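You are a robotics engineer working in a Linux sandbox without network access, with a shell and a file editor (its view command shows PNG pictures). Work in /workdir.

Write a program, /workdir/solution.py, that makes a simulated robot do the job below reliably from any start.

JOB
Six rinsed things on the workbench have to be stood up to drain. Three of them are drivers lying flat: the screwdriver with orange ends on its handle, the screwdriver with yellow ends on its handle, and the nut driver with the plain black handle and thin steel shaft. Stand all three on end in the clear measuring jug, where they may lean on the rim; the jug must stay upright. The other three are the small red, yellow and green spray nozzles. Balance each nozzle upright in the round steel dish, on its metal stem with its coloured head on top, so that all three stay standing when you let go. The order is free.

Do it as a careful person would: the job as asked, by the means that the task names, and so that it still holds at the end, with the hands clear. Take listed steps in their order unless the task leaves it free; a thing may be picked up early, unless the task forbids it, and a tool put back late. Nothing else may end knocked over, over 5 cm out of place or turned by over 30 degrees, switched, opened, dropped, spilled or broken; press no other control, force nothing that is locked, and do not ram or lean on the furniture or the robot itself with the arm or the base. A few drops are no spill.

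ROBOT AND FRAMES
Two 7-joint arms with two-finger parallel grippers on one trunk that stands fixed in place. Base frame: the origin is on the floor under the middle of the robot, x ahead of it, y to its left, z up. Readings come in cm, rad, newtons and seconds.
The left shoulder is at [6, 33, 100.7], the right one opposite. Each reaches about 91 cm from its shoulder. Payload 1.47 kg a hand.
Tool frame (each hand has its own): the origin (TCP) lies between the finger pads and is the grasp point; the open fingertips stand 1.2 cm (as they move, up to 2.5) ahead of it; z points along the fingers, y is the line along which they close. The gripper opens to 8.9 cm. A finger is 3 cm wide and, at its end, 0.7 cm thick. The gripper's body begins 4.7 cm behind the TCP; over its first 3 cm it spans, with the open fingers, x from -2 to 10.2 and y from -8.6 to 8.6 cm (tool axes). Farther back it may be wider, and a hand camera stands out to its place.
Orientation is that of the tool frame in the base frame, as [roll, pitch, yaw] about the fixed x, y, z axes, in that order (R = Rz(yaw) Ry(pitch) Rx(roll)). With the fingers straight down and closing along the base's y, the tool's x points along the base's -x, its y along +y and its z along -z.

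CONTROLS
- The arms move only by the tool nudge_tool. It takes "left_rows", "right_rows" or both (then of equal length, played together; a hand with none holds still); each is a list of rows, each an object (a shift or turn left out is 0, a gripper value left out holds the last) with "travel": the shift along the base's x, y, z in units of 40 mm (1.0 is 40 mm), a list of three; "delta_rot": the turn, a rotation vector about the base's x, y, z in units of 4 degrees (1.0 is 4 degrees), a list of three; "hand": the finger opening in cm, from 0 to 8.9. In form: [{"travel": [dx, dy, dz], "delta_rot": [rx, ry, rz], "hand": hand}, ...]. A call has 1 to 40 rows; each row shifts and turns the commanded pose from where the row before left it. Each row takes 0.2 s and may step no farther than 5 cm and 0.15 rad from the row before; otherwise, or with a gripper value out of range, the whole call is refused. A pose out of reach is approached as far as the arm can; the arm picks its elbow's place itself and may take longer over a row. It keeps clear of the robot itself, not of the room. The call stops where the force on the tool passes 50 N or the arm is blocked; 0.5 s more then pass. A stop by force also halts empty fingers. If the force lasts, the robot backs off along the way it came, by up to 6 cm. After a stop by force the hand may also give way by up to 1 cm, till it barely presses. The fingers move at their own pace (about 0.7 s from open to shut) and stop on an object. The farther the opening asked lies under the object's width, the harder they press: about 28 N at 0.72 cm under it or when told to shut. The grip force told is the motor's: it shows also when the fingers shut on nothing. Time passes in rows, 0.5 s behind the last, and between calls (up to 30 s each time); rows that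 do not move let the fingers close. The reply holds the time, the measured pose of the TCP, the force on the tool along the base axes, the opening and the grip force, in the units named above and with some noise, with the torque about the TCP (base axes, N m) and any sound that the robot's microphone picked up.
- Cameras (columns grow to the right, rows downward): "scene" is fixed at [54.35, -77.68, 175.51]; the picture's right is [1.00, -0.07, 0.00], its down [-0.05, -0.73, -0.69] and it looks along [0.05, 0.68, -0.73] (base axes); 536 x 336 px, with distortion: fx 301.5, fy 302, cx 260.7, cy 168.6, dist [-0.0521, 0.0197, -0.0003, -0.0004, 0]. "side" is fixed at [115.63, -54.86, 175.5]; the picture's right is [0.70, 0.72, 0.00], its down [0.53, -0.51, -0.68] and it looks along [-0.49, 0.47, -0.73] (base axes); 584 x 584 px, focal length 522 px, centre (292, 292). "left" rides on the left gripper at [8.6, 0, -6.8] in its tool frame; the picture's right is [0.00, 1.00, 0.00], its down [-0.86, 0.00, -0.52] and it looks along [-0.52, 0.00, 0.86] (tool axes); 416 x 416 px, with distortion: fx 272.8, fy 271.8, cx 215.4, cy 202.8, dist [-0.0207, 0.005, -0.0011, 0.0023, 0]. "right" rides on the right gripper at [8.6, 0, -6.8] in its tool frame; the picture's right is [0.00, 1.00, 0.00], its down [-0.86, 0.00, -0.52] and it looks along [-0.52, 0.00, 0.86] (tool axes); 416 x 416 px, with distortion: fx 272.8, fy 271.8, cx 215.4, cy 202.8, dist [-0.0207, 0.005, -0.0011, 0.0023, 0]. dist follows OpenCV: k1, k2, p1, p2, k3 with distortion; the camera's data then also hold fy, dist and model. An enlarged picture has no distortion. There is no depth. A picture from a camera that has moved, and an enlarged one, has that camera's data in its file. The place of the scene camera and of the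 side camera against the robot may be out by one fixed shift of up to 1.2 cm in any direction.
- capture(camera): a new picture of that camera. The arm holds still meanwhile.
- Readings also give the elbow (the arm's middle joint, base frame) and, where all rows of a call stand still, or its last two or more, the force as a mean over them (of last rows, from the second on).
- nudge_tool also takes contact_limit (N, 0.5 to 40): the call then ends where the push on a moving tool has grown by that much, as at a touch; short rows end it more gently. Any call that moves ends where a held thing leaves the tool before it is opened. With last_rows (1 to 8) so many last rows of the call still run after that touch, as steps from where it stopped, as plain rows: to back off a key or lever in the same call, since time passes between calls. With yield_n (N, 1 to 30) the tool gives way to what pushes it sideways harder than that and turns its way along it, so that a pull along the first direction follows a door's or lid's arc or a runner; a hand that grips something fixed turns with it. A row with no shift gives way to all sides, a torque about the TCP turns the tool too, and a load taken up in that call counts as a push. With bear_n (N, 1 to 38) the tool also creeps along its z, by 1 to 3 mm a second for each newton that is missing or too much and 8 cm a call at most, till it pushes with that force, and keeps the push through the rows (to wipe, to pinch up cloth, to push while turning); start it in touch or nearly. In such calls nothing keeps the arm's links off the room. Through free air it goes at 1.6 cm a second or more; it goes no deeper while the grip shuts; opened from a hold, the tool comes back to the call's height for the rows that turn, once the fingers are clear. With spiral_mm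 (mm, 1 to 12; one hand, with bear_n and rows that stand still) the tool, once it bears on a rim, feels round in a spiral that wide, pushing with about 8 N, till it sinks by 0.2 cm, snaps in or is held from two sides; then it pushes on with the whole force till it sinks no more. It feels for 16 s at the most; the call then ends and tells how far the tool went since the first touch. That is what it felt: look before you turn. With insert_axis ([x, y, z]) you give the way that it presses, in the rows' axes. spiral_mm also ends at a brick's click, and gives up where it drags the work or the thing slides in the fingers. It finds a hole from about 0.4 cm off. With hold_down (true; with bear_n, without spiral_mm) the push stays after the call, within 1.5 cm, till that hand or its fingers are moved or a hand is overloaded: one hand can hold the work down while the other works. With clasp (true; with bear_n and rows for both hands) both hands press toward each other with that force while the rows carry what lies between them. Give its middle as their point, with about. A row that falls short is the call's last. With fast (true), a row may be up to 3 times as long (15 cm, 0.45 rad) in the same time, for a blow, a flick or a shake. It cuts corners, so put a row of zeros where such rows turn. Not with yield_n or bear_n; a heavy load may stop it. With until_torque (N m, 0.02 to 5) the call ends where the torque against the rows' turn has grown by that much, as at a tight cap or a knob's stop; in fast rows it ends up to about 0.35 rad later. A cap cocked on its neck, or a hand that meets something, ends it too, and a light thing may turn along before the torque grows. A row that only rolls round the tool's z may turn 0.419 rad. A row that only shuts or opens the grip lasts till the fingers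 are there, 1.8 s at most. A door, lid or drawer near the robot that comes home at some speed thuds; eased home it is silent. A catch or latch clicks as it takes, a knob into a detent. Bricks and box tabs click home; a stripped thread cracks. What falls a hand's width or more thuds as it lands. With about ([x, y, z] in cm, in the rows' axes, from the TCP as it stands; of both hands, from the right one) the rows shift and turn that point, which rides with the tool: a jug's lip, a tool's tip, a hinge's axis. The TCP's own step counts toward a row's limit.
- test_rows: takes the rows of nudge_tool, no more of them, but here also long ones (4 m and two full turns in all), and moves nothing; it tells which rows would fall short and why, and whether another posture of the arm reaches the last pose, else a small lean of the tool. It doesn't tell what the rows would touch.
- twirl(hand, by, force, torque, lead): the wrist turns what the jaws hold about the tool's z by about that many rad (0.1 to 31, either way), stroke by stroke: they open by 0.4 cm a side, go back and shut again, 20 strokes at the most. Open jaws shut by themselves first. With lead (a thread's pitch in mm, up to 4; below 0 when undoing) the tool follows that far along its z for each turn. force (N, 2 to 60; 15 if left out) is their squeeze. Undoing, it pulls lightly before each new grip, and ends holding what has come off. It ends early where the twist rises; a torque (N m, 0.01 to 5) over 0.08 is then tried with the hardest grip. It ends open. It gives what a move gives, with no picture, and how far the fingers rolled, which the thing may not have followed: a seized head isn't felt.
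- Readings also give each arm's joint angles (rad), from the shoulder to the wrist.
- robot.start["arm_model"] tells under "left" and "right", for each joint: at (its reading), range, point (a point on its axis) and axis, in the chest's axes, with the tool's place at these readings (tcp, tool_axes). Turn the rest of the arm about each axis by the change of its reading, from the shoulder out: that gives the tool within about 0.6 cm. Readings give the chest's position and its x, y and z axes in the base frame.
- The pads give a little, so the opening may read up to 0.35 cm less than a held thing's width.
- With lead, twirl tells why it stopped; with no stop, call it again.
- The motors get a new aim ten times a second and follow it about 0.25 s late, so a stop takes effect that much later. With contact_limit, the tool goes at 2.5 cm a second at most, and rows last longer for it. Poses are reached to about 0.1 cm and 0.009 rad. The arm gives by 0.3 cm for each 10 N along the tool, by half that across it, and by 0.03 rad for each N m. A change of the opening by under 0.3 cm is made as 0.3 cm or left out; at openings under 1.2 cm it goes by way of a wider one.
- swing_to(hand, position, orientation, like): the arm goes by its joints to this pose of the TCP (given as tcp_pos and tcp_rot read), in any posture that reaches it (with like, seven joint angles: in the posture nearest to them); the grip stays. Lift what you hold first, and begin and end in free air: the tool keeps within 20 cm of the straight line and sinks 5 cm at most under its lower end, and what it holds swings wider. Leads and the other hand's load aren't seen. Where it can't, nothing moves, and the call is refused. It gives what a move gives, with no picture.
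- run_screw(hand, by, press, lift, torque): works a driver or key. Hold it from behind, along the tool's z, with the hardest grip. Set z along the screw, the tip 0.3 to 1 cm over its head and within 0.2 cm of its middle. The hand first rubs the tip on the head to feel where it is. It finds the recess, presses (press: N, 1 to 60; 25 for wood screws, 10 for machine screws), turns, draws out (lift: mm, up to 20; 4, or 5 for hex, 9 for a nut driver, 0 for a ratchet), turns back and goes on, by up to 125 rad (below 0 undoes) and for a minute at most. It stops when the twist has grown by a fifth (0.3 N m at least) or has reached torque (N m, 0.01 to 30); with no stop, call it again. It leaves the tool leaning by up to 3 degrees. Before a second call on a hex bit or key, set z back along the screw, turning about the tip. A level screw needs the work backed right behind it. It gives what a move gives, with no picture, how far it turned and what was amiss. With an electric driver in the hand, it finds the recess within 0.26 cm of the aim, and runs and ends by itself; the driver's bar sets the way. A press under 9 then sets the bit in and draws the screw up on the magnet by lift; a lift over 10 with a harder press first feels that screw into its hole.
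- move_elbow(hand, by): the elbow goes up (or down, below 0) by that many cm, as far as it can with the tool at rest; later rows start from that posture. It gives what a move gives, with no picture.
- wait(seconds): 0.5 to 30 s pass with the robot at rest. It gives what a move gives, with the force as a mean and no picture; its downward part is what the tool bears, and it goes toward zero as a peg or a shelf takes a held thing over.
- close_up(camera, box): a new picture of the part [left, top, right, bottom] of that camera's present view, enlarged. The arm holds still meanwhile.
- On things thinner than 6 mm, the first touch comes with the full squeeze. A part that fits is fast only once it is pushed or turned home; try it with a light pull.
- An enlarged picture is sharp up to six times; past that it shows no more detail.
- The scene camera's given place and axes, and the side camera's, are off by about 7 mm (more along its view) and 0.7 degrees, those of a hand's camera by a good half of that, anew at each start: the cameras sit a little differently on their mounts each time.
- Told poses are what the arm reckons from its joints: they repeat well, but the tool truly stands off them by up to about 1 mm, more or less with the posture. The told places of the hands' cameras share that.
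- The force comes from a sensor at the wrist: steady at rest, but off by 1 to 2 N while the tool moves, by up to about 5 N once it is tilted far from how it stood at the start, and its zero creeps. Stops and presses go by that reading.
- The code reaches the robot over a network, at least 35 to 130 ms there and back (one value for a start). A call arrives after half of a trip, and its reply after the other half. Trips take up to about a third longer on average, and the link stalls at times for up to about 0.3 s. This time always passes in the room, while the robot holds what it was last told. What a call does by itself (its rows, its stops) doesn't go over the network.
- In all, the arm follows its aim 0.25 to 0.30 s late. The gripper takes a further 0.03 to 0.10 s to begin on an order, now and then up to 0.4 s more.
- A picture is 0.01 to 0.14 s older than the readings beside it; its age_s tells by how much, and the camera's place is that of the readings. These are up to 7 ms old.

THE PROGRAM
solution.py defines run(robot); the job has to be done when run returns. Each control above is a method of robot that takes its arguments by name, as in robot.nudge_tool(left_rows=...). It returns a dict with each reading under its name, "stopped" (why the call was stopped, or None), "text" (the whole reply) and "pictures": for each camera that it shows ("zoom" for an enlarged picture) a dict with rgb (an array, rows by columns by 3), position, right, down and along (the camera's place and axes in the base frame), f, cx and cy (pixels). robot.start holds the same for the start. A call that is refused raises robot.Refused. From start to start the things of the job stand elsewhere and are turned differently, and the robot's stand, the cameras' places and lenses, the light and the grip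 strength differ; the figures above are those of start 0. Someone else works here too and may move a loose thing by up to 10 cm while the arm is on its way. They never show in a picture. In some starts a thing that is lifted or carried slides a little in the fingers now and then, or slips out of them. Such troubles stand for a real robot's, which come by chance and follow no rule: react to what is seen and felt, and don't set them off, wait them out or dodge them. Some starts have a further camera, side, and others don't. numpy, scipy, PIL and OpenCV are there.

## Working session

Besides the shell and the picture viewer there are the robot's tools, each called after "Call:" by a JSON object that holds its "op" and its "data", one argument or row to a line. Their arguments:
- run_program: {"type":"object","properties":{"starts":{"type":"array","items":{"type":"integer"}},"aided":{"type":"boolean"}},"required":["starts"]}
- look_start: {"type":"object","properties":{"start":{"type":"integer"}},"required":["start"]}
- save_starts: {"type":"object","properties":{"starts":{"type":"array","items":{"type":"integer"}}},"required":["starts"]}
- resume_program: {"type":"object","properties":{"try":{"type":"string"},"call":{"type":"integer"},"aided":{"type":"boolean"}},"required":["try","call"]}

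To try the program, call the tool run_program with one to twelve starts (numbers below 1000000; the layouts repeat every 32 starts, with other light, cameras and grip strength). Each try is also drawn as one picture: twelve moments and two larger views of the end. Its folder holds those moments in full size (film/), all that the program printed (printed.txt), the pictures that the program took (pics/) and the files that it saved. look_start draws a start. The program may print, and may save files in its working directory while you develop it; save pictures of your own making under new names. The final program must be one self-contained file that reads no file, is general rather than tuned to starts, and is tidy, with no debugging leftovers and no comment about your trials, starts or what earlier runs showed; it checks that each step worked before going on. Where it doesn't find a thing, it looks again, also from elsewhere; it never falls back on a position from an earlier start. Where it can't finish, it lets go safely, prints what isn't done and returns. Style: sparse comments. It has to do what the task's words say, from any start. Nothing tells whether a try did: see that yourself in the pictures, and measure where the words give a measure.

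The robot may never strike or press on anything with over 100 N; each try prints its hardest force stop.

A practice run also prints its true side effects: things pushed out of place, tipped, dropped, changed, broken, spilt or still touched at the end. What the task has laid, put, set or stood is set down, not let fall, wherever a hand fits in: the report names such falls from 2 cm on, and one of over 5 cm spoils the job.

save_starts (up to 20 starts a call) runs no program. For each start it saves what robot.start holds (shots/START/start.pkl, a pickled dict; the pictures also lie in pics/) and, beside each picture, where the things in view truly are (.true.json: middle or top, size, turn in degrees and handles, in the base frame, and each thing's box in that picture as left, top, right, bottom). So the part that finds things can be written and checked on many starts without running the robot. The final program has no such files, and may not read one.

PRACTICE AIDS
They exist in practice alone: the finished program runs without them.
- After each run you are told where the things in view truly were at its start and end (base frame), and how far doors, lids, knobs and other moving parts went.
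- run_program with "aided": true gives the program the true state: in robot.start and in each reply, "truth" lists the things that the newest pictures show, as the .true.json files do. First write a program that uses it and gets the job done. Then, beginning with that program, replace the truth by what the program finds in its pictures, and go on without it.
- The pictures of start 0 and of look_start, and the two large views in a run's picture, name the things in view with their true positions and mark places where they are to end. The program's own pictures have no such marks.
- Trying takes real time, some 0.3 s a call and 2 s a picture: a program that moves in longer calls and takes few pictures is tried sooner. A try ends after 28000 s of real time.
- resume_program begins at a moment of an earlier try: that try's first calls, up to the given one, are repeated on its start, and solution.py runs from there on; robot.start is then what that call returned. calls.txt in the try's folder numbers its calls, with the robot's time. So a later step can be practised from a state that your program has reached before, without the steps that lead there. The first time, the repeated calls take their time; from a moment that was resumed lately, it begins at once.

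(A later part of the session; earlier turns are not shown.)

```bash
cd /workdir; sed -n '/#[0-9]* order/,/TROUBLE nut/p' runs/025_start160/log.txt | grep -v 'saw ' | sed -E 's/ +/ /g' | cut -c1-165 | head -120
```

```text
 78.8 #33 order ['orange screwdriver', 'nut driver', 'yellow screwdriver', 'red nozzle', 'yellow nozzle', 'green nozzle']
 78.8 #33 == locate jug
 78.8 #33 route 0 1 1.3
 110.2 #34 r nudge [ 44.11 -37.08 125.99] w 8.89 g 0.0 F [ 0.3 0.3 -0.2] T [-3. 1. -4.] 
 110.2 #34 off 0.07 [-0.15 -0.79 -0.01 2.2 0.13 0.96 -0.19]
 110.2 #34 route 0 1 1.4
 113.9 #35 l nudge [ 66.57 13.37 120.53] w 8.89 g 0.1 F [-0.1 -0.5 -0.1] T [ 7. -1. 3.] 
 113.9 #35 off 0.43 [ 0.39 0.28 -0.02 1.17 -0.17 1.25 0.38]
 115.0 #37 stands orange screwdriver [71.6 14.96 97. ] 0.2372356 False
 115.0 #37 stands yellow screwdriver [72.34 9.47 96.41] 0.18499959 False
 115.0 #37 stands nut driver [76.76 16.31 98.06] 0.37 False
 115.0 #37 == locate orange screwdriver
 115.0 #37 route 0 1 0.7
 120.1 #38 l nudge [ 69.36 28.88 115.18] w 8.89 g 0.0 F [-0.1 -0.6 -0.1] T [ 8. -3. 3.] 
 120.1 #38 off 0.33 [ 0.07 0.31 -0. 1.24 -0.02 1.25 0.07]
 125.8 #41 l nudge [ 69.37 28.87 115.19] w 4.45 g 0.0 F [-0.2 -0.8 -0.1] T [11. -3. 4.] 
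 125.8 #41 route 0 1 3.4
 131.6 #42 l nudge [67. 28.84 97.31] w 4.45 g 0.0 F [ 0. -0.3 -0.1] T [5. 0. 1.] 
 131.6 #42 off 0.64 [ 0.06 0.36 0.08 1.61 -0.22 1.03 -2.94]
 131.6 #42 route 0 1 1.9
 136.1 #43 r nudge [ 69.71 -12.24 121.25] w 8.89 g 0.1 F [ 0.7 -1.7 -0.9] T [11. -3. 17.] 
 136.1 #43 off 0.41 [-0.16 0.42 0.16 1.43 1.54 1.36 -1.84]
 136.1 #43 == take orange screwdriver [67.03 28.83 89.39] [ 0.17 0.14 -0.98] q [ 0.06 0.36 0.08 1.61 -0.22 1.03 -2.94]
 136.1 #43 route 0 1 0.9
 138.2 #44 l nudge [66.99 28.86 97.37] w 4.45 g 0.1 F [-0.1 -0.4 0. ] T [ 5. -2. 1.] 
 138.2 #44 off 0.64 [ 0.06 0.36 0.08 1.61 -0.22 1.03 -2.94]
 139.2 #46 shift [-0.48 -0.03 -0. ] 0.66 0.62976587
 141.9 #47 l nudge [67.07 28.85 92.82] w 4.39 g 0.1 F [-0.2 -0.7 0.3] T [ 8. -2. 1.] 
 141.9 #47 TRUE cross screwdriver [76.5 19.3 87.2] -10.0 101
 145.3 #48 l nudge [67.06 28.89 89.36] w 4.45 g 0.0 F [-0.1 -0.4 0.2] T [ 5. -2. 1.] 
 146.6 #49 l nudge [67.06 28.89 89.36] w 0.0 g 21.0 F [-0.1 -0.4 0. ] T [ 5. -3. 1.] 
 148.8 #51 l nudge [67.06 28.89 89.36] w 4.37 g 0.0 F [-0.1 -0.5 0. ] T [ 7. -3. 1.] 
 148.8 #51 TROUBLE orange screwdriver the grip missed
 151.7 #52 l nudge [67.1 28.89 97.43] w 4.37 g 0.1 F [ 0.2 -0.2 0.6] T [ 2. 2. -1.] 
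 151.7 #52 == locate jug
 151.7 #52 route 0 1 2.0
 156.2 #53 r nudge [ 44.03 -36.96 125.99] w 8.89 g 0.1 F [ 0.3 0.5 -0.3] T [-6. 0. -5.] 
 156.2 #53 off 0.08 [-0.15 -0.79 -0.01 2.2 0.13 0.96 -0.19]
 156.2 #53 route 0 1 3.5
 156.2 #53 route 2 2 3.2
 162.8 #54 l nudge [ 66.66 13.71 120.53] w 4.37 g 0.0 F [ 0.1 -1. -0.3] T [13. -1. 6.] 
 162.8 #54 off 0.39 [ 0.38 0.27 -0.02 1.18 -0.17 1.24 0.38]
 164.0 #55 l nudge [ 66.68 13.68 120.54] w 8.89 g 0.1 F [ 0.1 -0.7 0. ] T [8. 0. 4.] 
 165.1 #57 stands orange screwdriver [72.2 15.15 96.75] 0.40426126 False
 165.1 #57 stands yellow screwdriver [72.01 15.21 97.36] 0.22301313 False
 165.1 #57 stands nut driver [77.32 16.21 98.16] 0.39 False
 165.1 #57 == locate orange screwdriver
 165.1 #57 route 0 1 0.7
 168.9 #58 l nudge [ 70.72 19.94 115.24] w 8.89 g 0.0 F [-0.1 -0.9 0.1] T [10. -2. 3.] 
 168.9 #58 off 0.35 [ 0.23 0.44 -0.01 1.03 -0.07 1.32 0.23]
 173.1 #61 l nudge [ 70.75 19.96 115.19] w 4.39 g 0.1 F [ 0.1 -0.5 0.1] T [7. 1. 1.] 
 173.1 #61 route 0 2 5.2
 179.6 #62 l nudge [68.46 33.67 99.13] w 4.39 g 0.0 F [-0.3 -0.7 0.2] T [10. -4. 3.] 
 179.6 #62 off 0.16 [-0.89 0.52 1.07 1.66 -0.54 0.96 -2.94]
 181.4 #63 l nudge [68.41 20.83 97.07] w 4.39 g 0.1 F [ 0.2 -0.5 -0.2] T [7. 1. 1.] 
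 181.4 #63 off 0.54 [-0.06 0.36 0.31 1.67 -0.19 0.84 -2.94]
 181.4 #63 route 0 1 1.9
 185.1 #64 r nudge [ 69.93 -12.23 121.27] w 8.89 g 0.0 F [ 0.4 -1.3 -0.7] T [ 8. -2. 11.] 
 185.1 #64 off 0.4 [-0.16 0.42 0.17 1.42 1.54 1.36 -1.84]
 185.1 #64 == take orange screwdriver [68.45 20.74 89.11] [ 0.29 -0.03 -0.96] q [-0.06 0.36 0.31 1.67 -0.19 0.84 -2.94]
 185.1 #64 route 0 2 2.7
 187.2 #65 l nudge [68.46 33.68 99.14] w 4.39 g 0.0 F [-0.1 -1.1 -0.5] T [14. -5. 3.] 
 187.2 #65 off 0.18 [-0.89 0.52 1.07 1.66 -0.54 0.96 -2.94]
 189.2 #66 l nudge [68.46 20.72 97.04] w 4.39 g 0.1 F [ 0.1 -1. -0.1] T [13. -1. 3.] 
 189.2 #66 off 0.53 [-0.06 0.36 0.31 1.67 -0.19 0.84 -2.94]
 190.3 #68 shift [-0.34 0.05 -0. ] 0.6 0.5500649
 193.1 #69 l nudge [68.46 20.76 92.57] w 4.39 g 0.1 F [ 0. -0.7 -0.1] T [10. -1. 2.] 
 196.5 #70 l nudge [68.42 20.79 89.09] w 4.39 g 0.1 F [-0.2 -0.9 0. ] T [12. -3. 3.] 
 197.7 #71 l nudge [68.47 20.75 89.12] w 2.99 g 27.8 F [-0.4 -0.5 -0.2] T [10. 0. 3.] 
 197.7 #71 TRUE cross screwdriver [76.5 19.4 87.2] -10.0 100
 198.8 #72 expect [-7.11 0. 3.79] [-0.96 -0. 0.29]
 199.9 #73 HELD cross screwdriver [-7.24 -0.51 4.17] tilt 100
 199.9 #74 HELD cross screwdriver [-7.24 -0.51 4.17] tilt 100
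 199.9 #74 jug [75.01 12.07 64.24] 0.7342916 0.72729313
 199.9 #74 == carry orange screwdriver 0.86 [ 0.88 0.08 -0.46] [ 0.44 0.5 -0.12 1.15 -0.68 0.57 0.78]
 199.9 #74 low path 53 top 122.36 depth 9.74
 211.2 #75 l nudge [ 77.25 9.22 119.92] w 2.99 g 27.9 F [ 0. -1.1 -1. ] T [ 7. -3. 13.] 
 211.2 #75 HELD cross screwdriver [-7.25 -0.45 4.17] tilt 62
 211.2 #75 TRUE measuring jug [79.5 31.4 91.1] 115.0 86
 211.2 #75 TRUE flat screwdriver [75.1 34.4 87.5] 2.0 22
 214.4 #76 l nudge [ 75.83 12.55 122.37] w 2.99 g 28.0 F [ 0.1 -1. -1. ] T [ 6. -1. 13.] 
 214.4 #76 HELD cross screwdriver [-7.25 -0.43 4.31] tilt 83
 215.2 #77 l nudge [ 75.84 12.58 122.32] w 2.99 g 28.0 F [ 0.2 -1.1 -1.1] T [ 7. -1. 13.] 
 215.2 #77 HELD cross screwdriver [-7.23 -0.47 4.24] tilt 84
 216.3 #78 l wait [ 75.84 12.56 122.34] w 2.99 g 28.3 F [ 0.2 -1. -1. ] T [ 7. -1. 12.] 
 216.3 #78 HELD cross screwdriver [-7.24 -0.49 4.25] tilt 84
 217.4 #79 HELD cross screwdriver [-7.24 -0.49 4.25] tilt 84
 217.4 #80 HELD cross screwdriver [-7.24 -0.49 4.25] tilt 84
 219.2 #81 l nudge [ 80.33 10.46 122.42] w 2.99 g 28.1 F [ 0. -1.2 -1. ] T [ 7. -1. 15.] 
 219.2 #81 HELD cross screwdriver [-7.21 -0.45 4.28] tilt 83
 220.3 #82 l wait [ 80.43 10.49 122.33] w 2.99 g 27.3 F [ 0.2 -1.1 -1.1] T [ 6. 0. 13.] 
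 220.3 #82 HELD cross screwdriver [-7.26 -0.43 4.2 ] tilt 83
 221.4 #83 HELD cross screwdriver [-7.26 -0.44 4.21] tilt 83
 221.4 #84 HELD cross screwdriver [-7.26 -0.44 4.21] tilt 83
 221.4 #84 held [-7.47 0. 4.4 ] [-0.93 -0. 0.36] was [-0.96 -0. 0.29] 0.7059989
 221.4 #84 jug [ 75.87 11.49 138. ] 0.28994954 0.11913708
 221.4 #84 route 0 1 0.6
 223.9 #85 l nudge [ 80.61 10.48 123.11] w 2.99 g 28.1 F [ 0. -1. -0.6] T [ 6. 1. 13.] 
 223.9 #85 HELD cross screwdriver [-7.2 -0.39 4.24] tilt 84
 223.9 #85 off 0.01 [ 0.21 0.57 0.29 0.98 -0.84 0.78 0.75]
 232.6 #86 l nudge [ 78.64 10.78 109.06] w 2.99 g 28.3 F [ 0.3 -1.1 -1. ] T [ 7. 1. 12.] 
 232.6 #86 HELD cross screwdriver [-7.26 -0.49 4.25] tilt 84
 234.8 #87 l nudge [ 78.2 10.91 106.2 ] w 2.99 g 27.7 F [ 0. -1.1 -0.7] T [ 7. 3. 13.] 
 234.8 #87 HELD cross screwdriver [-7.27 -0.44 4.3 ] tilt 84
 235.9 #88 l wait [ 78.21 10.92 106.23] w 2.99 g 28.1 F [ 0.2 -1. -0.9] T [ 6. 2. 12.] 
 235.9 #88 HELD cross screwdriver [-7.22 -0.45 4.26] tilt 84
 244.6 #89 l nudge [ 78.23 10.87 104.4 ] w 2.99 g 27.5 F [ 0.4 -1. 0.3] T [ 7. 2. 12.] stopped in row 40 (left hand): the force on the tool changed by as much as was
 244.6 #89 HELD cross screwdriver [-7.2 -0.4 4.22] tilt 84
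 245.8 #90 l wait [ 78.23 10.87 104.4 ] w 2.99 g 28.1 F [ 0.5 -1.1 0. ] T [ 9. 2. 14.] 
 245.8 #90 HELD cross screwdriver [-7.2 -0.4 4.22] tilt 84
 245.8 #90 touch True [-0.08 -0.26 -1.07]
 246.8 #91 l nudge [ 78.31 10.93 104.41] w 4.29 g 0.0 F [ 0.1 -0.9 -0.2] T [ 7. 0. 11.] 
 246.8 #91 TRUE cross screwdriver [81.3 5.1 87.9] 140.0 69
 247.9 #92 TRUE cross screwdriver [80.6 4. 87.5] 138.0 22
 249.7 #93 l nudge [ 76.55 10.79 106.44] w 4.29 g 0.1 F [ 0.2 -1. -0.2] T [ 7. 0. 12.] 
 251.2 #94 l nudge [ 73.23 10.44 108.55] w 4.29 g 0.0 F [ 0.1 -0.9 0. ] T [5. 1. 9.] 
 252.9 #95 l nudge [ 71.55 10.24 117.59] w 4.29 g 0.1 F [ 0.5 -1.1 -0.4] T [ 9. 1. 13.] 
 252.9 #95 == locate jug
 252.9 #95 route 0 1 2.0
 256.9 #96 r nudge [ 43.97 -37.05 126. ] w 8.89 g 0.1 F [-0.1 0.2 -0.5] T [ 0. -6. -1.] 
```

```bash
cd /workdir; sed -n '/== take nut/,/TROUBLE nut driver there/p' runs/025_start162/log.txt | sed -E 's/ +/ /g' | cut -c1-190 | head -50; grep ' bench ' runs/025_start162/log.txt | head -1
```

```text
 133.1 #42 == take nut driver [ 78.83 -13.35 89.11] [ 0.25 0.32 -0.91] q [0.15 0.84 0.08 0.92 0.24 1.07 2.34]
 133.1 #42 route 0 1 0.5
 134.2 #43 r nudge [ 78.76 -13.37 97.1 ] w 5.2 g 0.0 F [-0.6 0.5 -0.3] T [-4. -8. -4.] 
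 134.2 #43 off 0.21 [0.15 0.84 0.08 0.92 0.24 1.07 2.34]
 135.3 #45 shift [ 0.7 0.57 -0. ] 0.27 1.21
 138.1 #46 r nudge [ 78.89 -13.37 92.61] w 5.2 g 0.1 F [-0.1 0.1 -0.1] T [-1. 0. 0.] 
 141.5 #47 r nudge [ 78.89 -13.26 89.11] w 5.2 g 0.0 F [-0.3 0.6 -0.3] T [-6. -3. -4.] 
 142.7 #48 r nudge [ 78.88 -13.29 89.07] w 3.35 g 21.6 F [-0.4 0.4 -0.2] T [-7. -4. -4.] 
 142.7 #48 TRUE nut driver [83.1 -8. 87.5] 52.0 0
 143.7 #49 expect [-5.55 0. 4.27] [-0.91 0. 0.41]
 144.8 #50 HELD nut driver [-5.53 -0.07 4.23] tilt 0
 144.8 #51 HELD nut driver [-5.53 -0.07 4.23] tilt 0
 144.8 #51 jug [ 61.15 -42.02 142.22] 0.20072913 0.007450913
 144.8 #51 == carry nut driver 0.47 [ 0.7 -0.43 -0.57] [-0.01 -0.07 -0.05 1.79 -0.71 0.64 0.82]
 144.8 #51 low path 34 top 122.54 depth 16.37
 150.5 #52 r nudge [ 76.17 -28.3 96.39] w 0.0 g 16.4 F [-0.6 -0.9 -1.4] T [ 17. -13. 10.] stopped in row 14 (right hand): the held thing left the tool; the commanded pose is now the measured
 150.5 #52 TRUE nut driver [ 85.7 -21.6 86.9] 78.0 168
 150.5 #52 TROUBLE nut driver it slipped out of the fingers
 153.4 #53 r nudge [ 76.15 -28.26 104.46] w 0.0 g 16.0 F [-0.1 -0.6 -0.9] T [11. -5. 6.] 
 153.4 #53 TRUE nut driver [ 85.9 -21.7 86.9] 79.0 157
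 153.4 #53 == locate jug
 153.4 #53 route 0 1 2.1
 157.5 #54 l nudge [ 43.98 36.98 125.92] w 8.88 g 0.0 F [0.8 0.6 0.1] T [-7. 9. -6.] 
 157.5 #54 off 0.26 [-0.15 -0.79 -0.01 2.2 0.13 0.96 -0.19]
 157.5 #54 route 0 1 1.3
 161.0 #55 r nudge [ 56.96 -38.05 121. ] w 0.0 g 16.5 F [ 0. -0.7 -0.5] T [10. 0. 4.] 
 161.0 #55 off 0.26 [ 0.02 -0.02 -0. 1.45 -0.25 1.46 0.8 ]
 163.2 #56 r nudge [ 56.86 -38. 121.09] w 8.88 g 0.0 F [ 0. -0.7 -0.5] T [10. 0. 4.] 
 164.3 #58 saw {'ora': ([69.7, -28.9, 313.5], 0.71), 'yel': ([73.7, -24.7, 314.5], 0.68), 'jug': ([60.9, -42.0, 53.0], 1.76), 'dis': ([47.5, -58.3], 1.17)}
 164.3 #58 stands orange screwdriver [ 59.71 -45.89 96.29] 0.18683542 False
 164.3 #58 stands yellow screwdriver [ 59.58 -46.08 96.9 ] 0.19690768 False
 164.3 #58 stands nut driver [ 59.91 -38.18 97.84] 0.32 False
 164.3 #58 == locate nut driver
 164.3 #58 route 0 1 1.1
 169.1 #59 r nudge [ 74.15 -11.29 114.56] w 8.88 g 0.0 F [-0.5 -0.1 -0.5] T [ 6. -8. 1.] 
 169.1 #59 off 0.44 [ 0.31 0.58 -0. 0.89 -0. 1.21 0. ]
 170.1 #61 saw {'yel': ([74.0, -24.6, 315.7], 0.77), 'nut': ([85.7, -22.6, 78.9], 1.2)}
 170.1 #61 route 0 1 0.7
 173.9 #62 r nudge [ 77. -23.8 114.58] w 8.88 g 0.0 F [-0.2 -0.6 -0.5] T [11. -3. 6.] 
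 173.9 #62 off 0.45 [ 0.13 0.59 -0. 0.88 -0. 1.22 0. ]
 175.0 #64 saw {'ora': ([69.8, -28.9, 315.8], 0.88), 'yel': ([73.9, -24.5, 314.5], 0.95), 'nut': ([85.7, -22.5, 78.7], 1.1), 'jug': ([84.1, -23.4, 180.0], 0.24)}
 175.0 #64 == turn nut driver
 175.0 #64 == turn yellow screwdriver
 175.0 #64 turn plan turning_move [ 72.34 -20.29 88.72] [ 0. 0. -1.]
 175.0 #64 == take yellow screwdriver [ 70.86 -21.36 88.72] [ 0. 0. -1.] q [ 0.18 0.72 -0. 1.01 0. 1.41 0.97]
 180.5 #65 r nudge [ 77.01 -23.79 114.58] w 4.4 g 0.1 F [-0.4 -0.4 -0.7] T [10. -8. 4.] 
 180.5 #65 route 0 1 1.2
 182.9 #66 r nudge [ 70.83 -21.39 96.71] w 4.45 g 0.0 F [0. 0.6 0. ] T [-9. 2. 0.] 
 182.9 #66 off 0.26 [ 0.18 0.72 -0. 1.01 0. 1.41 0.97]
 184.0 #68 shift [ 0.09 -0.02 -0. ] 0.19 1.0084939
  71.6 #31 bench 85.92 57.54 -45.15
```

```bash
cd /workdir/dev; ls; wc -l *.py; cat build.py; cat /tmp/ed.py
```

```text
arm.py
base0.py
build.py
data.py
devlog.py
exp1.py
exp2.py
exp3.py
find.py
held.py
job.py
kin.py
ls.py
mont.py
nz.sh
offline.py
ortho.py
plan.py
pv.py
rec.py
scene.py
sl.sh
sum.sh
survey.py
t2.py
t_kin.py
t_noz.py
view.py
   245 arm.py
    53 base0.py
    13 build.py
    21 data.py
    36 devlog.py
    91 exp1.py
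    27 exp2.py
    29 exp3.py
   366 find.py
    13 held.py
   310 job.py
   121 kin.py
     3 ls.py
    10 mont.py
    55 offline.py
    36 ortho.py
   264 plan.py
    13 pv.py
    28 rec.py
    75 scene.py
   268 survey.py
    16 t2.py
    23 t_kin.py
    34 t_noz.py
   115 view.py
  2265 total
import re, sys
parts = []
for m in ['kin', 'view', 'find', 'scene', 'arm', 'plan', 'survey', 'job']:
    s = open(f'/workdir/dev/{m}.py').read()
    parts.append((s.split('# ---\n', 1)[1] if m != 'kin' else s).strip('\n'))
src = '\n\n\n'.join(parts) + '\n'
if 'final' in sys.argv:
    src = ''.join(l for l in src.splitlines(True) if not l.rstrip().endswith('# dev'))
else:
    src += '\n\n' + open('/workdir/dev/devlog.py').read()
    for extra in sys.argv[1:]: src += '\n\n' + open(extra).read()
open('/workdir/solution.py', 'w').write(src)
compile(src, 'solution.py', 'exec'); print(len(src.splitlines()), 'lines')
def sub(f, a, b):
    s = open(f).read()
    assert s.count(a) == 1, (f, s.count(a), a)
    open(f, 'w').write(s.replace(a, b))
```

```bash
cd /workdir/dev; cat scene.py; cat plan.py
```

```text
from find import *
# ---
def finger_reach(opening):
    return np.sqrt(5.5 ** 2 - (opening / 2 - 0.9) ** 2) - 2.99


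def hand_balls(opening):
    """Balls (x, y, z, radius) that outline the hand and wrist in the tool frame."""
    tip, half = finger_reach(opening), opening / 2
    profile = [(0, 0), (0.75, 0), (0, 1.2), (1.4, 1.3), (0, 2.5), (1.4, 2.5), (1.4, 3.8)]
    balls = [(x, half + y, tip - back, 0) for x in (-1.5, -0.5, 0.5, 1.5) for y, back in profile]
    balls += [(0, *at, 1.5) for at in np.linspace((half + 0.6, tip - 4.4), (4.3 + 0.34 * opening, -5), 4)]
    balls += [(0, y, z, radius) for z, radius in ((-6.4, 2.4), (-9, 3.0), (-12, 3.5), (-15, 3.9)) for y in (0, 3)]
    balls += [(x, 0, z, 1.9) for x, z in ((9.4, -7.8), (9.2, -9.2), (7, -10.5), (4.5, -12), (-4.2, -9), (-4.2, -11))]
    balls += [(0, 0, -19, 4.5), (0, 0, -24.7, 5.0)]
    balls = np.array(balls, float)
    return np.r_[balls, balls[balls[:, 1] > 0] * [1, -1, 1, 1]]


def thing_balls(name, origin, axis):
    """Balls that outline a driver from its neck or a nozzle from its head; axis points to the end it stands on."""
    if name in NOZZLES:
        return np.c_[origin + np.array([[0], [1.2], [2.0]]) * axis, [1.2, 0.55, 0.45]]
    butt, tip = DRIVERS[name]
    back, ahead = np.linspace(1.0, butt - 1.4, 7), np.linspace(0.5, tip - 0.4, 14)
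    radii = np.r_[handle_radius(back), np.where((name == 'nut driver') & (ahead > 9.5), 0.6, 0.35)]
    return np.c_[origin + np.r_[-back, ahead][:, None] * axis, radii]


def spacing(balls, others):
    gaps = cdist(balls[..., :3].reshape(-1, 3), others[:, :3]) - others[:, 3]
    return (gaps.min(1).reshape(balls.shape[:-1]) - balls[..., 3]).min(-1)


def carried(balls, p, R):
    """Tool-frame balls in the base frame, for one pose or an array of poses."""
    centres = balls[:, :3] @ np.swapaxes(R, -1, -2) + np.asarray(p)[..., None, :]
    return np.concatenate([centres, np.broadcast_to(balls[:, 3:], centres[..., :1].shape)], -1)


class Scene:
    """What is known of the bench; things holds each driver and nozzle as (origin, axis)."""

    def __init__(self, bench):
        self.bench, self.jug, self.dish, self.things = bench, None, None, {}

    def balls(self, name):
        return thing_balls(name, *self.things[name])

    def ground(self, point):
        inside = self.dish is not None and np.linalg.norm(point[:2] - self.dish) < DISH_RADIUS - 0.5
        return self.bench.top + DISH_FLOOR * inside

    def things_gap(self, balls, skip=()):
        others = [self.balls(name) for name in self.things if name not in skip]
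        return spacing(balls, np.concatenate(others)) if others else np.full(balls.shape[:-2], 50.0)

    def gap(self, balls, skip=()):
        """The least clearance of the balls; the flat tops of bench and dish count fourfold."""
        points, radii = balls[..., :3], balls[..., 3]
        height, depth = points[..., 2] - self.bench.top, self.bench.depth(points)
        gaps = [np.maximum(4 * (height - radii), -depth - radii), WASHER_DEPTH - depth - radii,
                np.max([PARTS_DEPTH - depth, height - PARTS_HEIGHT, 5 - points @ self.bench.across], 0) - radii]
        if self.jug is not None and 'jug' not in skip:
            handle = heading(self.jug[2])[:2]
            for offset, radius in ((0, 6.1), (-5.5, 1.8), (7.3, 1.3), (9.0, 1.3)):
                out = np.linalg.norm(points[..., :2] - self.jug[:2] - offset * handle, axis=-1) - radius
                up = height - JUG_HEIGHT + 0.7 * (offset > 0)
                gaps.append(np.hypot(out.clip(0), up.clip(0)) + np.minimum(np.maximum(out, up), 0) - radii)
        if self.dish is not None:
            out = np.linalg.norm(points[..., :2] - self.dish, axis=-1)
            wall = np.abs(out - np.interp(height, [DISH_FLOOR, DISH_HEIGHT], [6.5, 7.2])) - 0.35
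            gaps.append(np.hypot(np.maximum(wall, 0), np.maximum(height - DISH_HEIGHT, 0)) - radii)
            gaps.append(np.where(out < 6.5, 4 * (height - DISH_FLOOR - radii), 50))
        return np.minimum(np.min(gaps, 0).min(-1), self.things_gap(balls, skip))
from arm import *
# ---
Grip = collections.namedtuple('Grip', 'cost p R opening')
# A pose to move to from p + away, and the joint angles there.
Goal = collections.namedtuple('Goal', 'cost p R away q')
GRIP_FROM_TIP = 17.6


def in_tool(thing, p, R):
    """A thing's place in the tool frame once the fingers have centred it."""
    return R.T @ (thing[0] - p) * [1, 0, 1], unit(R.T @ thing[1] * [1, 0, 1])


def in_base(held, p, R):
    return p + R @ held[0], R @ held[1]


def upright(held, azimuth):
    """The tool orientation that holds the thing on end, with the fingers pointing toward azimuth."""
    across = heading(azimuth + 90) * (1 if held[1][0] > 0.05 else -1)
    in_hand = np.array([held[1], [0, 1, 0], np.cross(held[1], [0, 1, 0])])
    return np.array([-UP, across, np.cross(-UP, across)]).T @ in_hand


def clearance(scene, balls, p, R, away, skip):
    shares = np.linspace(0, 1, int(np.linalg.norm(away) / 1.8) + 2)
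    return scene.gap(carried(balls, p + np.outer(shares, away), R), skip).min()


def reach(scene, arm, p, R, away, cost=0.0):
    """The goal, if the arm can come straight to it from that far away; with a load it rather keeps its posture."""
    now = arm.reading('joint angles')
    kept = arm.solve(p, R, now) if arm.load else None
    path = [arm.solve(p, R) if kept is None else kept]
    for share in np.linspace(0, 1, int(np.linalg.norm(away) / 8.5) + 2)[1:]:
        q = None if path[-1] is None else arm.solve(p + share * away, R, path[-1])
        if q is None or np.abs(q - path[-1]).max() > 0.9:
            return None
        path.append(q)
    if scene.gap(arm.body(path[0], np.empty((0, 4)))) < 2:
        return None
    effort = 1.5 * np.abs(path[-1] - now).max() if arm.load else max(map(strain, path))
    return Goal(cost + effort, p, R, away, path[-1])


def best_goal(scene, arm, options, room):
    """The cheapest reachable option (cost, p, R, away); the less room an option leaves, the more it costs."""
    best = None
    for cost, p, R, away in sorted(options, key=lambda option: option[0]):
        if best and cost > best.cost - 0.3:
            break
        gap = room(p, R, away)
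        cost += 4 * ramp(gap, 1.3, 0.3) ** 2
        goal = reach(scene, arm, p, R, away, cost) if gap > 0.3 and not (best and cost > best.cost) else None
        if goal and not (best and goal.cost > best.cost):
            best = goal
    return best


def clear_grips(scene, name, options):
    """Grips, best first, from options (cost, point on the tool's axis, R); the fingers reach almost to the ground."""
    (origin, axis), balls, grips = scene.things[name], scene.balls(name), []
    lowest = scene.ground(origin) + (0.5 if axis[2] < -0.9 else 1.3 if axis[2] > 0.9 else 0.3)
    for cost, point, R in options:
        openings = 5.2, 4.4
        if name in NOZZLES:
            sides = (balls[:, :3] - point) @ R[:, 1] + [balls[:, 3], -balls[:, 3]]
            point, openings = point + R[:, 1] * (sides.min() + sides.max()) / 2, np.ptp(sides) + [2.2, 1.0, 0.4]
        for rank, opening in enumerate(openings):
            corners = np.array([(x, y * (opening / 2 + 0.75), 2.5) for x in (-1.5, 1.5) for y in (-1, 1)])
            p = point + R[:, 2] * (lowest - point[2] - (corners @ R[2]).min()) / R[2, 2]
            bite = 2.5 - ((point if name in DRIVERS or axis[2] > 0.9 else origin) - p) @ R[:, 2]
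            gap = clearance(scene, hand_balls(opening), p, R, 8 * UP, [name]) if bite > 0.25 else 0
            if gap > (0.3 if name in DRIVERS else 0.12):
                tightness = 0.5 * rank ** 2 + 3 * ramp(gap, 1.15, 0.3) + 2 * ramp(bite, 0.6, 0.25)
                grips.append(Grip(cost + tightness, p, R, opening))
    return sorted(grips, key=lambda grip: grip.cost)


def reachable(scene, arm, grips):
    """The first dozen grips that the arm can come down on, as (grip, goal), best first."""
    picks = ((grip, reach(scene, arm, grip.p, grip.R, 8 * UP, grip.cost)) for grip in grips)
    return sorted(itertools.islice((pick for pick in picks if pick[1]), 12), key=lambda pick: pick[1].cost)


def lying_grips(scene, name, options):
    """Grips across a lying thing from options (cost, way behind its origin, pitch to its foot, roll, camera side)."""
    origin, axis = scene.things[name]
    poses = []
    for cost, behind, pitch, roll, side in options:
        R = turn(unit(level(axis)), roll) @ tilted(bearing(side * axis), side * pitch)
        # A nozzle's head lies so low that only the finger's lower corner reaches it.
        corner = np.clip(2 * R[2, 0], -0.7, 0.7) * (name in NOZZLES)
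        poses.append((cost + abs(roll) / 8, origin - behind * axis + corner * R[:, 0], R))
    return clear_grips(scene, name, poses)


def standing_grips(scene, arm, name):
    """Grips with which a thing can be stood up."""
    origin, axis = scene.things[name]
    if name in DRIVERS:
        options = [(abs(pitch - 17) / 14, GRIP_FROM_TIP - DRIVERS[name][1], pitch, roll, -1)
                   for pitch in (-12, -5, 3, 10, 17, 24) for roll in (0, -8, 8)]
        return lying_grips(scene, name, options)
    if axis[2] > 0.9:
        return []
    if axis[2] > -0.9:
        options = [(abs(pitch - 24) / 10, 0, pitch, roll, -1) for pitch in (8, 13, 18, 24, 28) for roll in (0, -8, 8)]
        return lying_grips(scene, name, options)
    natural = bearing(origin - arm.shoulder)
    return clear_grips(scene, name, [(abs(swerve) / 50 + abs(tilt - 26) / 15, origin, tilted(natural + swerve, tilt))
                                     for swerve in range(-80, 81, 20) for tilt in (0, 12, 22, 31, 40)])


def jug_goal(scene, arm, name, held, standing, avoid=()):
    """Where the tool stands the held driver in the jug: foot near the middle, handle at the rim, clear of others."""
    tip = DRIVERS[name][1]
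    floor = np.r_[scene.jug[:2], scene.bench.top + JUG_FLOOR]
    natural = bearing(floor - arm.shoulder)
    taken = [bearing(scene.things[other][0] - 4 * scene.things[other][1] - floor) for other in standing]
    load, hand, opened = thing_balls(name, *held), hand_balls(3.4), hand_balls(4.8)
    options = []
    for lean, foot in itertools.product(natural + np.arange(0, 360, 15), (1.2, 2.0, 0.0, -1.5)):
        rest = JUG_RADIUS - 0.55 - handle_radius(14.1 - tip)
        tilt = turn(heading(lean + 90), np.degrees(np.arctan2(rest - foot, JUG_HEIGHT - JUG_FLOOR)))
        away = (24.5 if standing else 17.5) * (UP + 0.14 * heading(lean))
        cost = (apart(lean, natural) / 60 * (not standing) + sum(abs(apart(lean, other) - 120) / 25 for other in taken)
                + 1.5 * abs(foot - 1.2) + sum(2 * ramp(apart(lean, other), 50, 0) for other in avoid))
        for swerve in range(-60, 61, 20):
            R = tilt @ upright(held, natural + swerve)
            p = floor + foot * heading(lean) - R @ (held[0] + tip * held[1])
            options.append((cost + abs(swerve) / 50, p, R, away))

    def room(p, R, away):
        return min(clearance(scene, hand, p, R, away / 2, [name]),
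                   clearance(scene, opened, p + UP, R, -6 * R[:, 2], [name]),
                   clearance(scene, load[:-2], p, R, away, [name, 'jug']) + 0.2)

    return best_goal(scene, arm, options, room)


def dish_goal(scene, arm, name, held, standing):
    """Where the tool stands the held nozzle in the dish: at the hardest free corner of the easiest triangle."""
    middle = np.r_[scene.dish, scene.bench.top + DISH_FLOOR + HEAD_HEIGHT]
    natural = bearing(middle - arm.shoulder)
    balls = np.r_[hand_balls(3.1), thing_balls(name, *held)[:1]]
    turns = [(abs(swerve) / 80, upright(held, natural + swerve)) for swerve in range(-75, 76, 15)]

    def corner_goal(head, later):
        def room(p, R, away):
            gaps = [spacing(carried(balls, p, R), thing_balls(name, other, -UP)) for other in later]
            return min([clearance(scene, balls, p, R, away, [name]), *gaps])

        return best_goal(scene, arm, [(cost, head - R @ held[0], R, 6 * UP) for cost, R in turns], room)

    best = np.inf, None
    for radius, phase in itertools.product((2.8, 3.5), range(0, 120, 15)):
        corners, goals = [middle + radius * heading(natural + phase + angle) for angle in (0, 120, 240)], []
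        for other in standing:
            corners.pop(np.linalg.norm(corners - scene.things[other][0], axis=1).argmin())
        cost = radius - 2.8
        for head in corners:
            if cost < best[0]:
                goals.append(corner_goal(head, [other for other in corners if other is not head]))
                cost += goals[-1].cost if goals[-1] else 8
        if cost < best[0] and any(goals):
            best = cost, max(filter(None, goals), key=lambda goal: goal.cost)._replace(cost=cost / len(corners))
    return best[1]


def watch_goal(scene, arm, busy, R):
    """Joint angles from which the arm sees the jug, and a driver held over it with orientation R, from the side."""
    best = np.inf, None
    for back, swerve, way in itertools.product((32, 38, 45, 54), range(-45, 46, 15), (1, -1)):
        azimuth, cost = bearing(way * R[:, 1]) + swerve, back / 10 + abs(swerve) / 20
        facing = tilted(azimuth, 121 - np.degrees(np.arctan2(20, back)))
        eye = np.r_[scene.jug[:2], scene.bench.top + 44] - back * heading(azimuth)
        q = arm.solve(eye - facing @ LENS, facing) if cost < best[0] else None
        if q is not None:
            body = arm.body(q, hand_balls(OPEN))
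            cost += strain(q) + 1.5 * ramp(q[3], 2.2, 2.6)
            if cost < best[0] and scene.gap(body) > 3 and spacing(body, busy) > 9:
                best = cost, q
    return best[1]


def loose_grips(scene, arm, name):
    """Any grips with which a thing can be moved."""
    origin, axis = scene.things[name]
    if axis[2] > 0.9:
        natural = bearing(origin - arm.shoulder)
        options = [(abs(swerve) / 60 + (tilt < 45), origin + 2.8 * UP, tilted(natural + swerve, tilt))
                   for swerve in range(-180, 180, 15) for tilt in (50, 40, 0)]
        return clear_grips(scene, name, options)
    if name in DRIVERS:
        options = [(abs(pitch) / 15 + (behind < 2), behind, pitch, roll, side)
                   for behind in (DRIVERS[name][0] - 6.3, 1.6) for pitch in (0, -10, 10, -20, 20, -30, 30)
                   for roll in (0, -9, 9, -17, 17) for side in (1, -1) if side * pitch > -25]
        return lying_grips(scene, name, options)
    options = []
    for skew, shift, tilt in itertools.product(range(-175, 180, 15), (0, -0.9, 0.9), (8, -8, 20, 33, 46)):
        R, off = tilted(bearing(axis) + skew, tilt), min(abs(skew), 180 - abs(skew))
        cost = np.interp(off, [10, 25, 65, 85], [0, 1.5, 3, 1.5]) + abs(shift) + abs(tilt) / 20
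        options.append((cost, origin + shift * R[:, 0], R))
    return clear_grips(scene, name, options)


def free_places(scene, name, span, standing=False):
    """Free places (origin, axis, yaw) where a thing could stand, or lie pointing away from the robot, nearest first."""
    bench, (origin, axis), places = scene.bench, scene.things[name], []
    lying = (AXIS_HEIGHT, 0) if name in DRIVERS else (LYING_HEIGHT, LYING_SLOPE)
    height, slope = (HEAD_HEIGHT, 90) if standing else lying
    swerves, depths = [0] if standing else range(-100, 101, 20), range(6, 13 if name in DRIVERS else 17, 2)
    for swerve, depth, across in itertools.product(swerves, depths, np.arange(*span, 3)):
        point, yaw = bench.point(depth, across, height), bearing(bench.inward) + swerve
        balls = thing_balls(name, point, sloping(yaw, slope))
        reaches = balls[:, :3] @ bench.across
        inside = bench.depth(balls[:, :3]).min() > 1.8 and span[0] < reaches.min() and reaches.max() < span[1]
        if inside and scene.ground(point) == bench.top and scene.things_gap(balls, [name]) > 1.5:
            gap = scene.gap(balls[:7] + [0, 0, 1.5, 0], [name])
            if gap > 2.2 and scene.gap(balls + [0, 0, 1.3, 0], [name]) > 0.3:
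                cost = distance(point, origin) / 12 + apart(yaw, bearing(axis)) / 150 + 2 * ramp(gap, 5, 2)
                places.append((cost + ramp(depth, 12, 6) * (name in NOZZLES), point, sloping(yaw, slope), yaw))
    return [place[1:] for place in sorted(places, key=lambda place: place[0])]


def standing_move(scene, arm, name, span):
    """A (grip, where to take it, where to put it) that stands a nozzle on a free part of the bench, or None."""
    picks = reachable(scene, arm, standing_grips(scene, arm, name))[:4] if name in NOZZLES else []
    places = [place[0] for place in free_places(scene, name, span, True)[:12]] if picks else []
    for point, (grip, pick) in itertools.product(places, picks):
        held, natural = in_tool(scene.things[name], grip.p, grip.R), bearing(point - arm.shoulder)
        turns = [(abs(swerve) / 80, upright(held, natural + swerve)) for swerve in range(-75, 76, 15)]
        goal = best_goal(scene, arm, [(cost, point - R @ held[0], R, 7 * UP) for cost, R in turns],
                         lambda p, R, away: clearance(scene, hand_balls(3.1), p, R, away, [name]))
        if goal:
            return grip, pick, goal
    return None


def turning_move(scene, arm, name, span):
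    """A (grip, where to take it, where to put it) that leaves a thing easy to stand up, or None."""
    origin, axis = scene.things[name]

    def spins(R, target, yaw):
        spin = turn(UP, yaw - bearing(axis if axis[2] < 0.9 else R[:, 0]))
        if axis[2] > 0.9:
            # A nozzle that rests on its head is tipped as far as the hand can tilt back.
            return [tilted(yaw, -25) @ R.T if R[2, 0] > 0.5 else spin]
        return [align(spin @ axis, target) @ spin] + [spin] * int(scene.ground(origin) > scene.bench.top)

    picks = reachable(scene, arm, loose_grips(scene, arm, name)) if axis[2] > -0.9 else []
    for point, target, yaw in free_places(scene, name, span)[:150] if picks else ():
        scene.things[name] = point, target
        easy = any(reach(scene, arm, grip.p + 2 * unit(level(grip.p - arm.shoulder)), grip.R, 8 * UP)
                   for grip in standing_grips(scene, arm, name)[:3] if grip.cost < 1.5)
        scene.things[name] = origin, axis
        for grip, pick in picks if easy else ():
            for spin in spins(grip.R, target, yaw):
                p, R = point + spin @ (grip.p - origin), spin @ grip.R
                if clearance(scene, hand_balls(grip.opening), p, R, 7 * UP, [name]) > 0.3:
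                    if goal := reach(scene, arm, p, R, 7 * UP):
                        return grip, pick, goal
    return None
```

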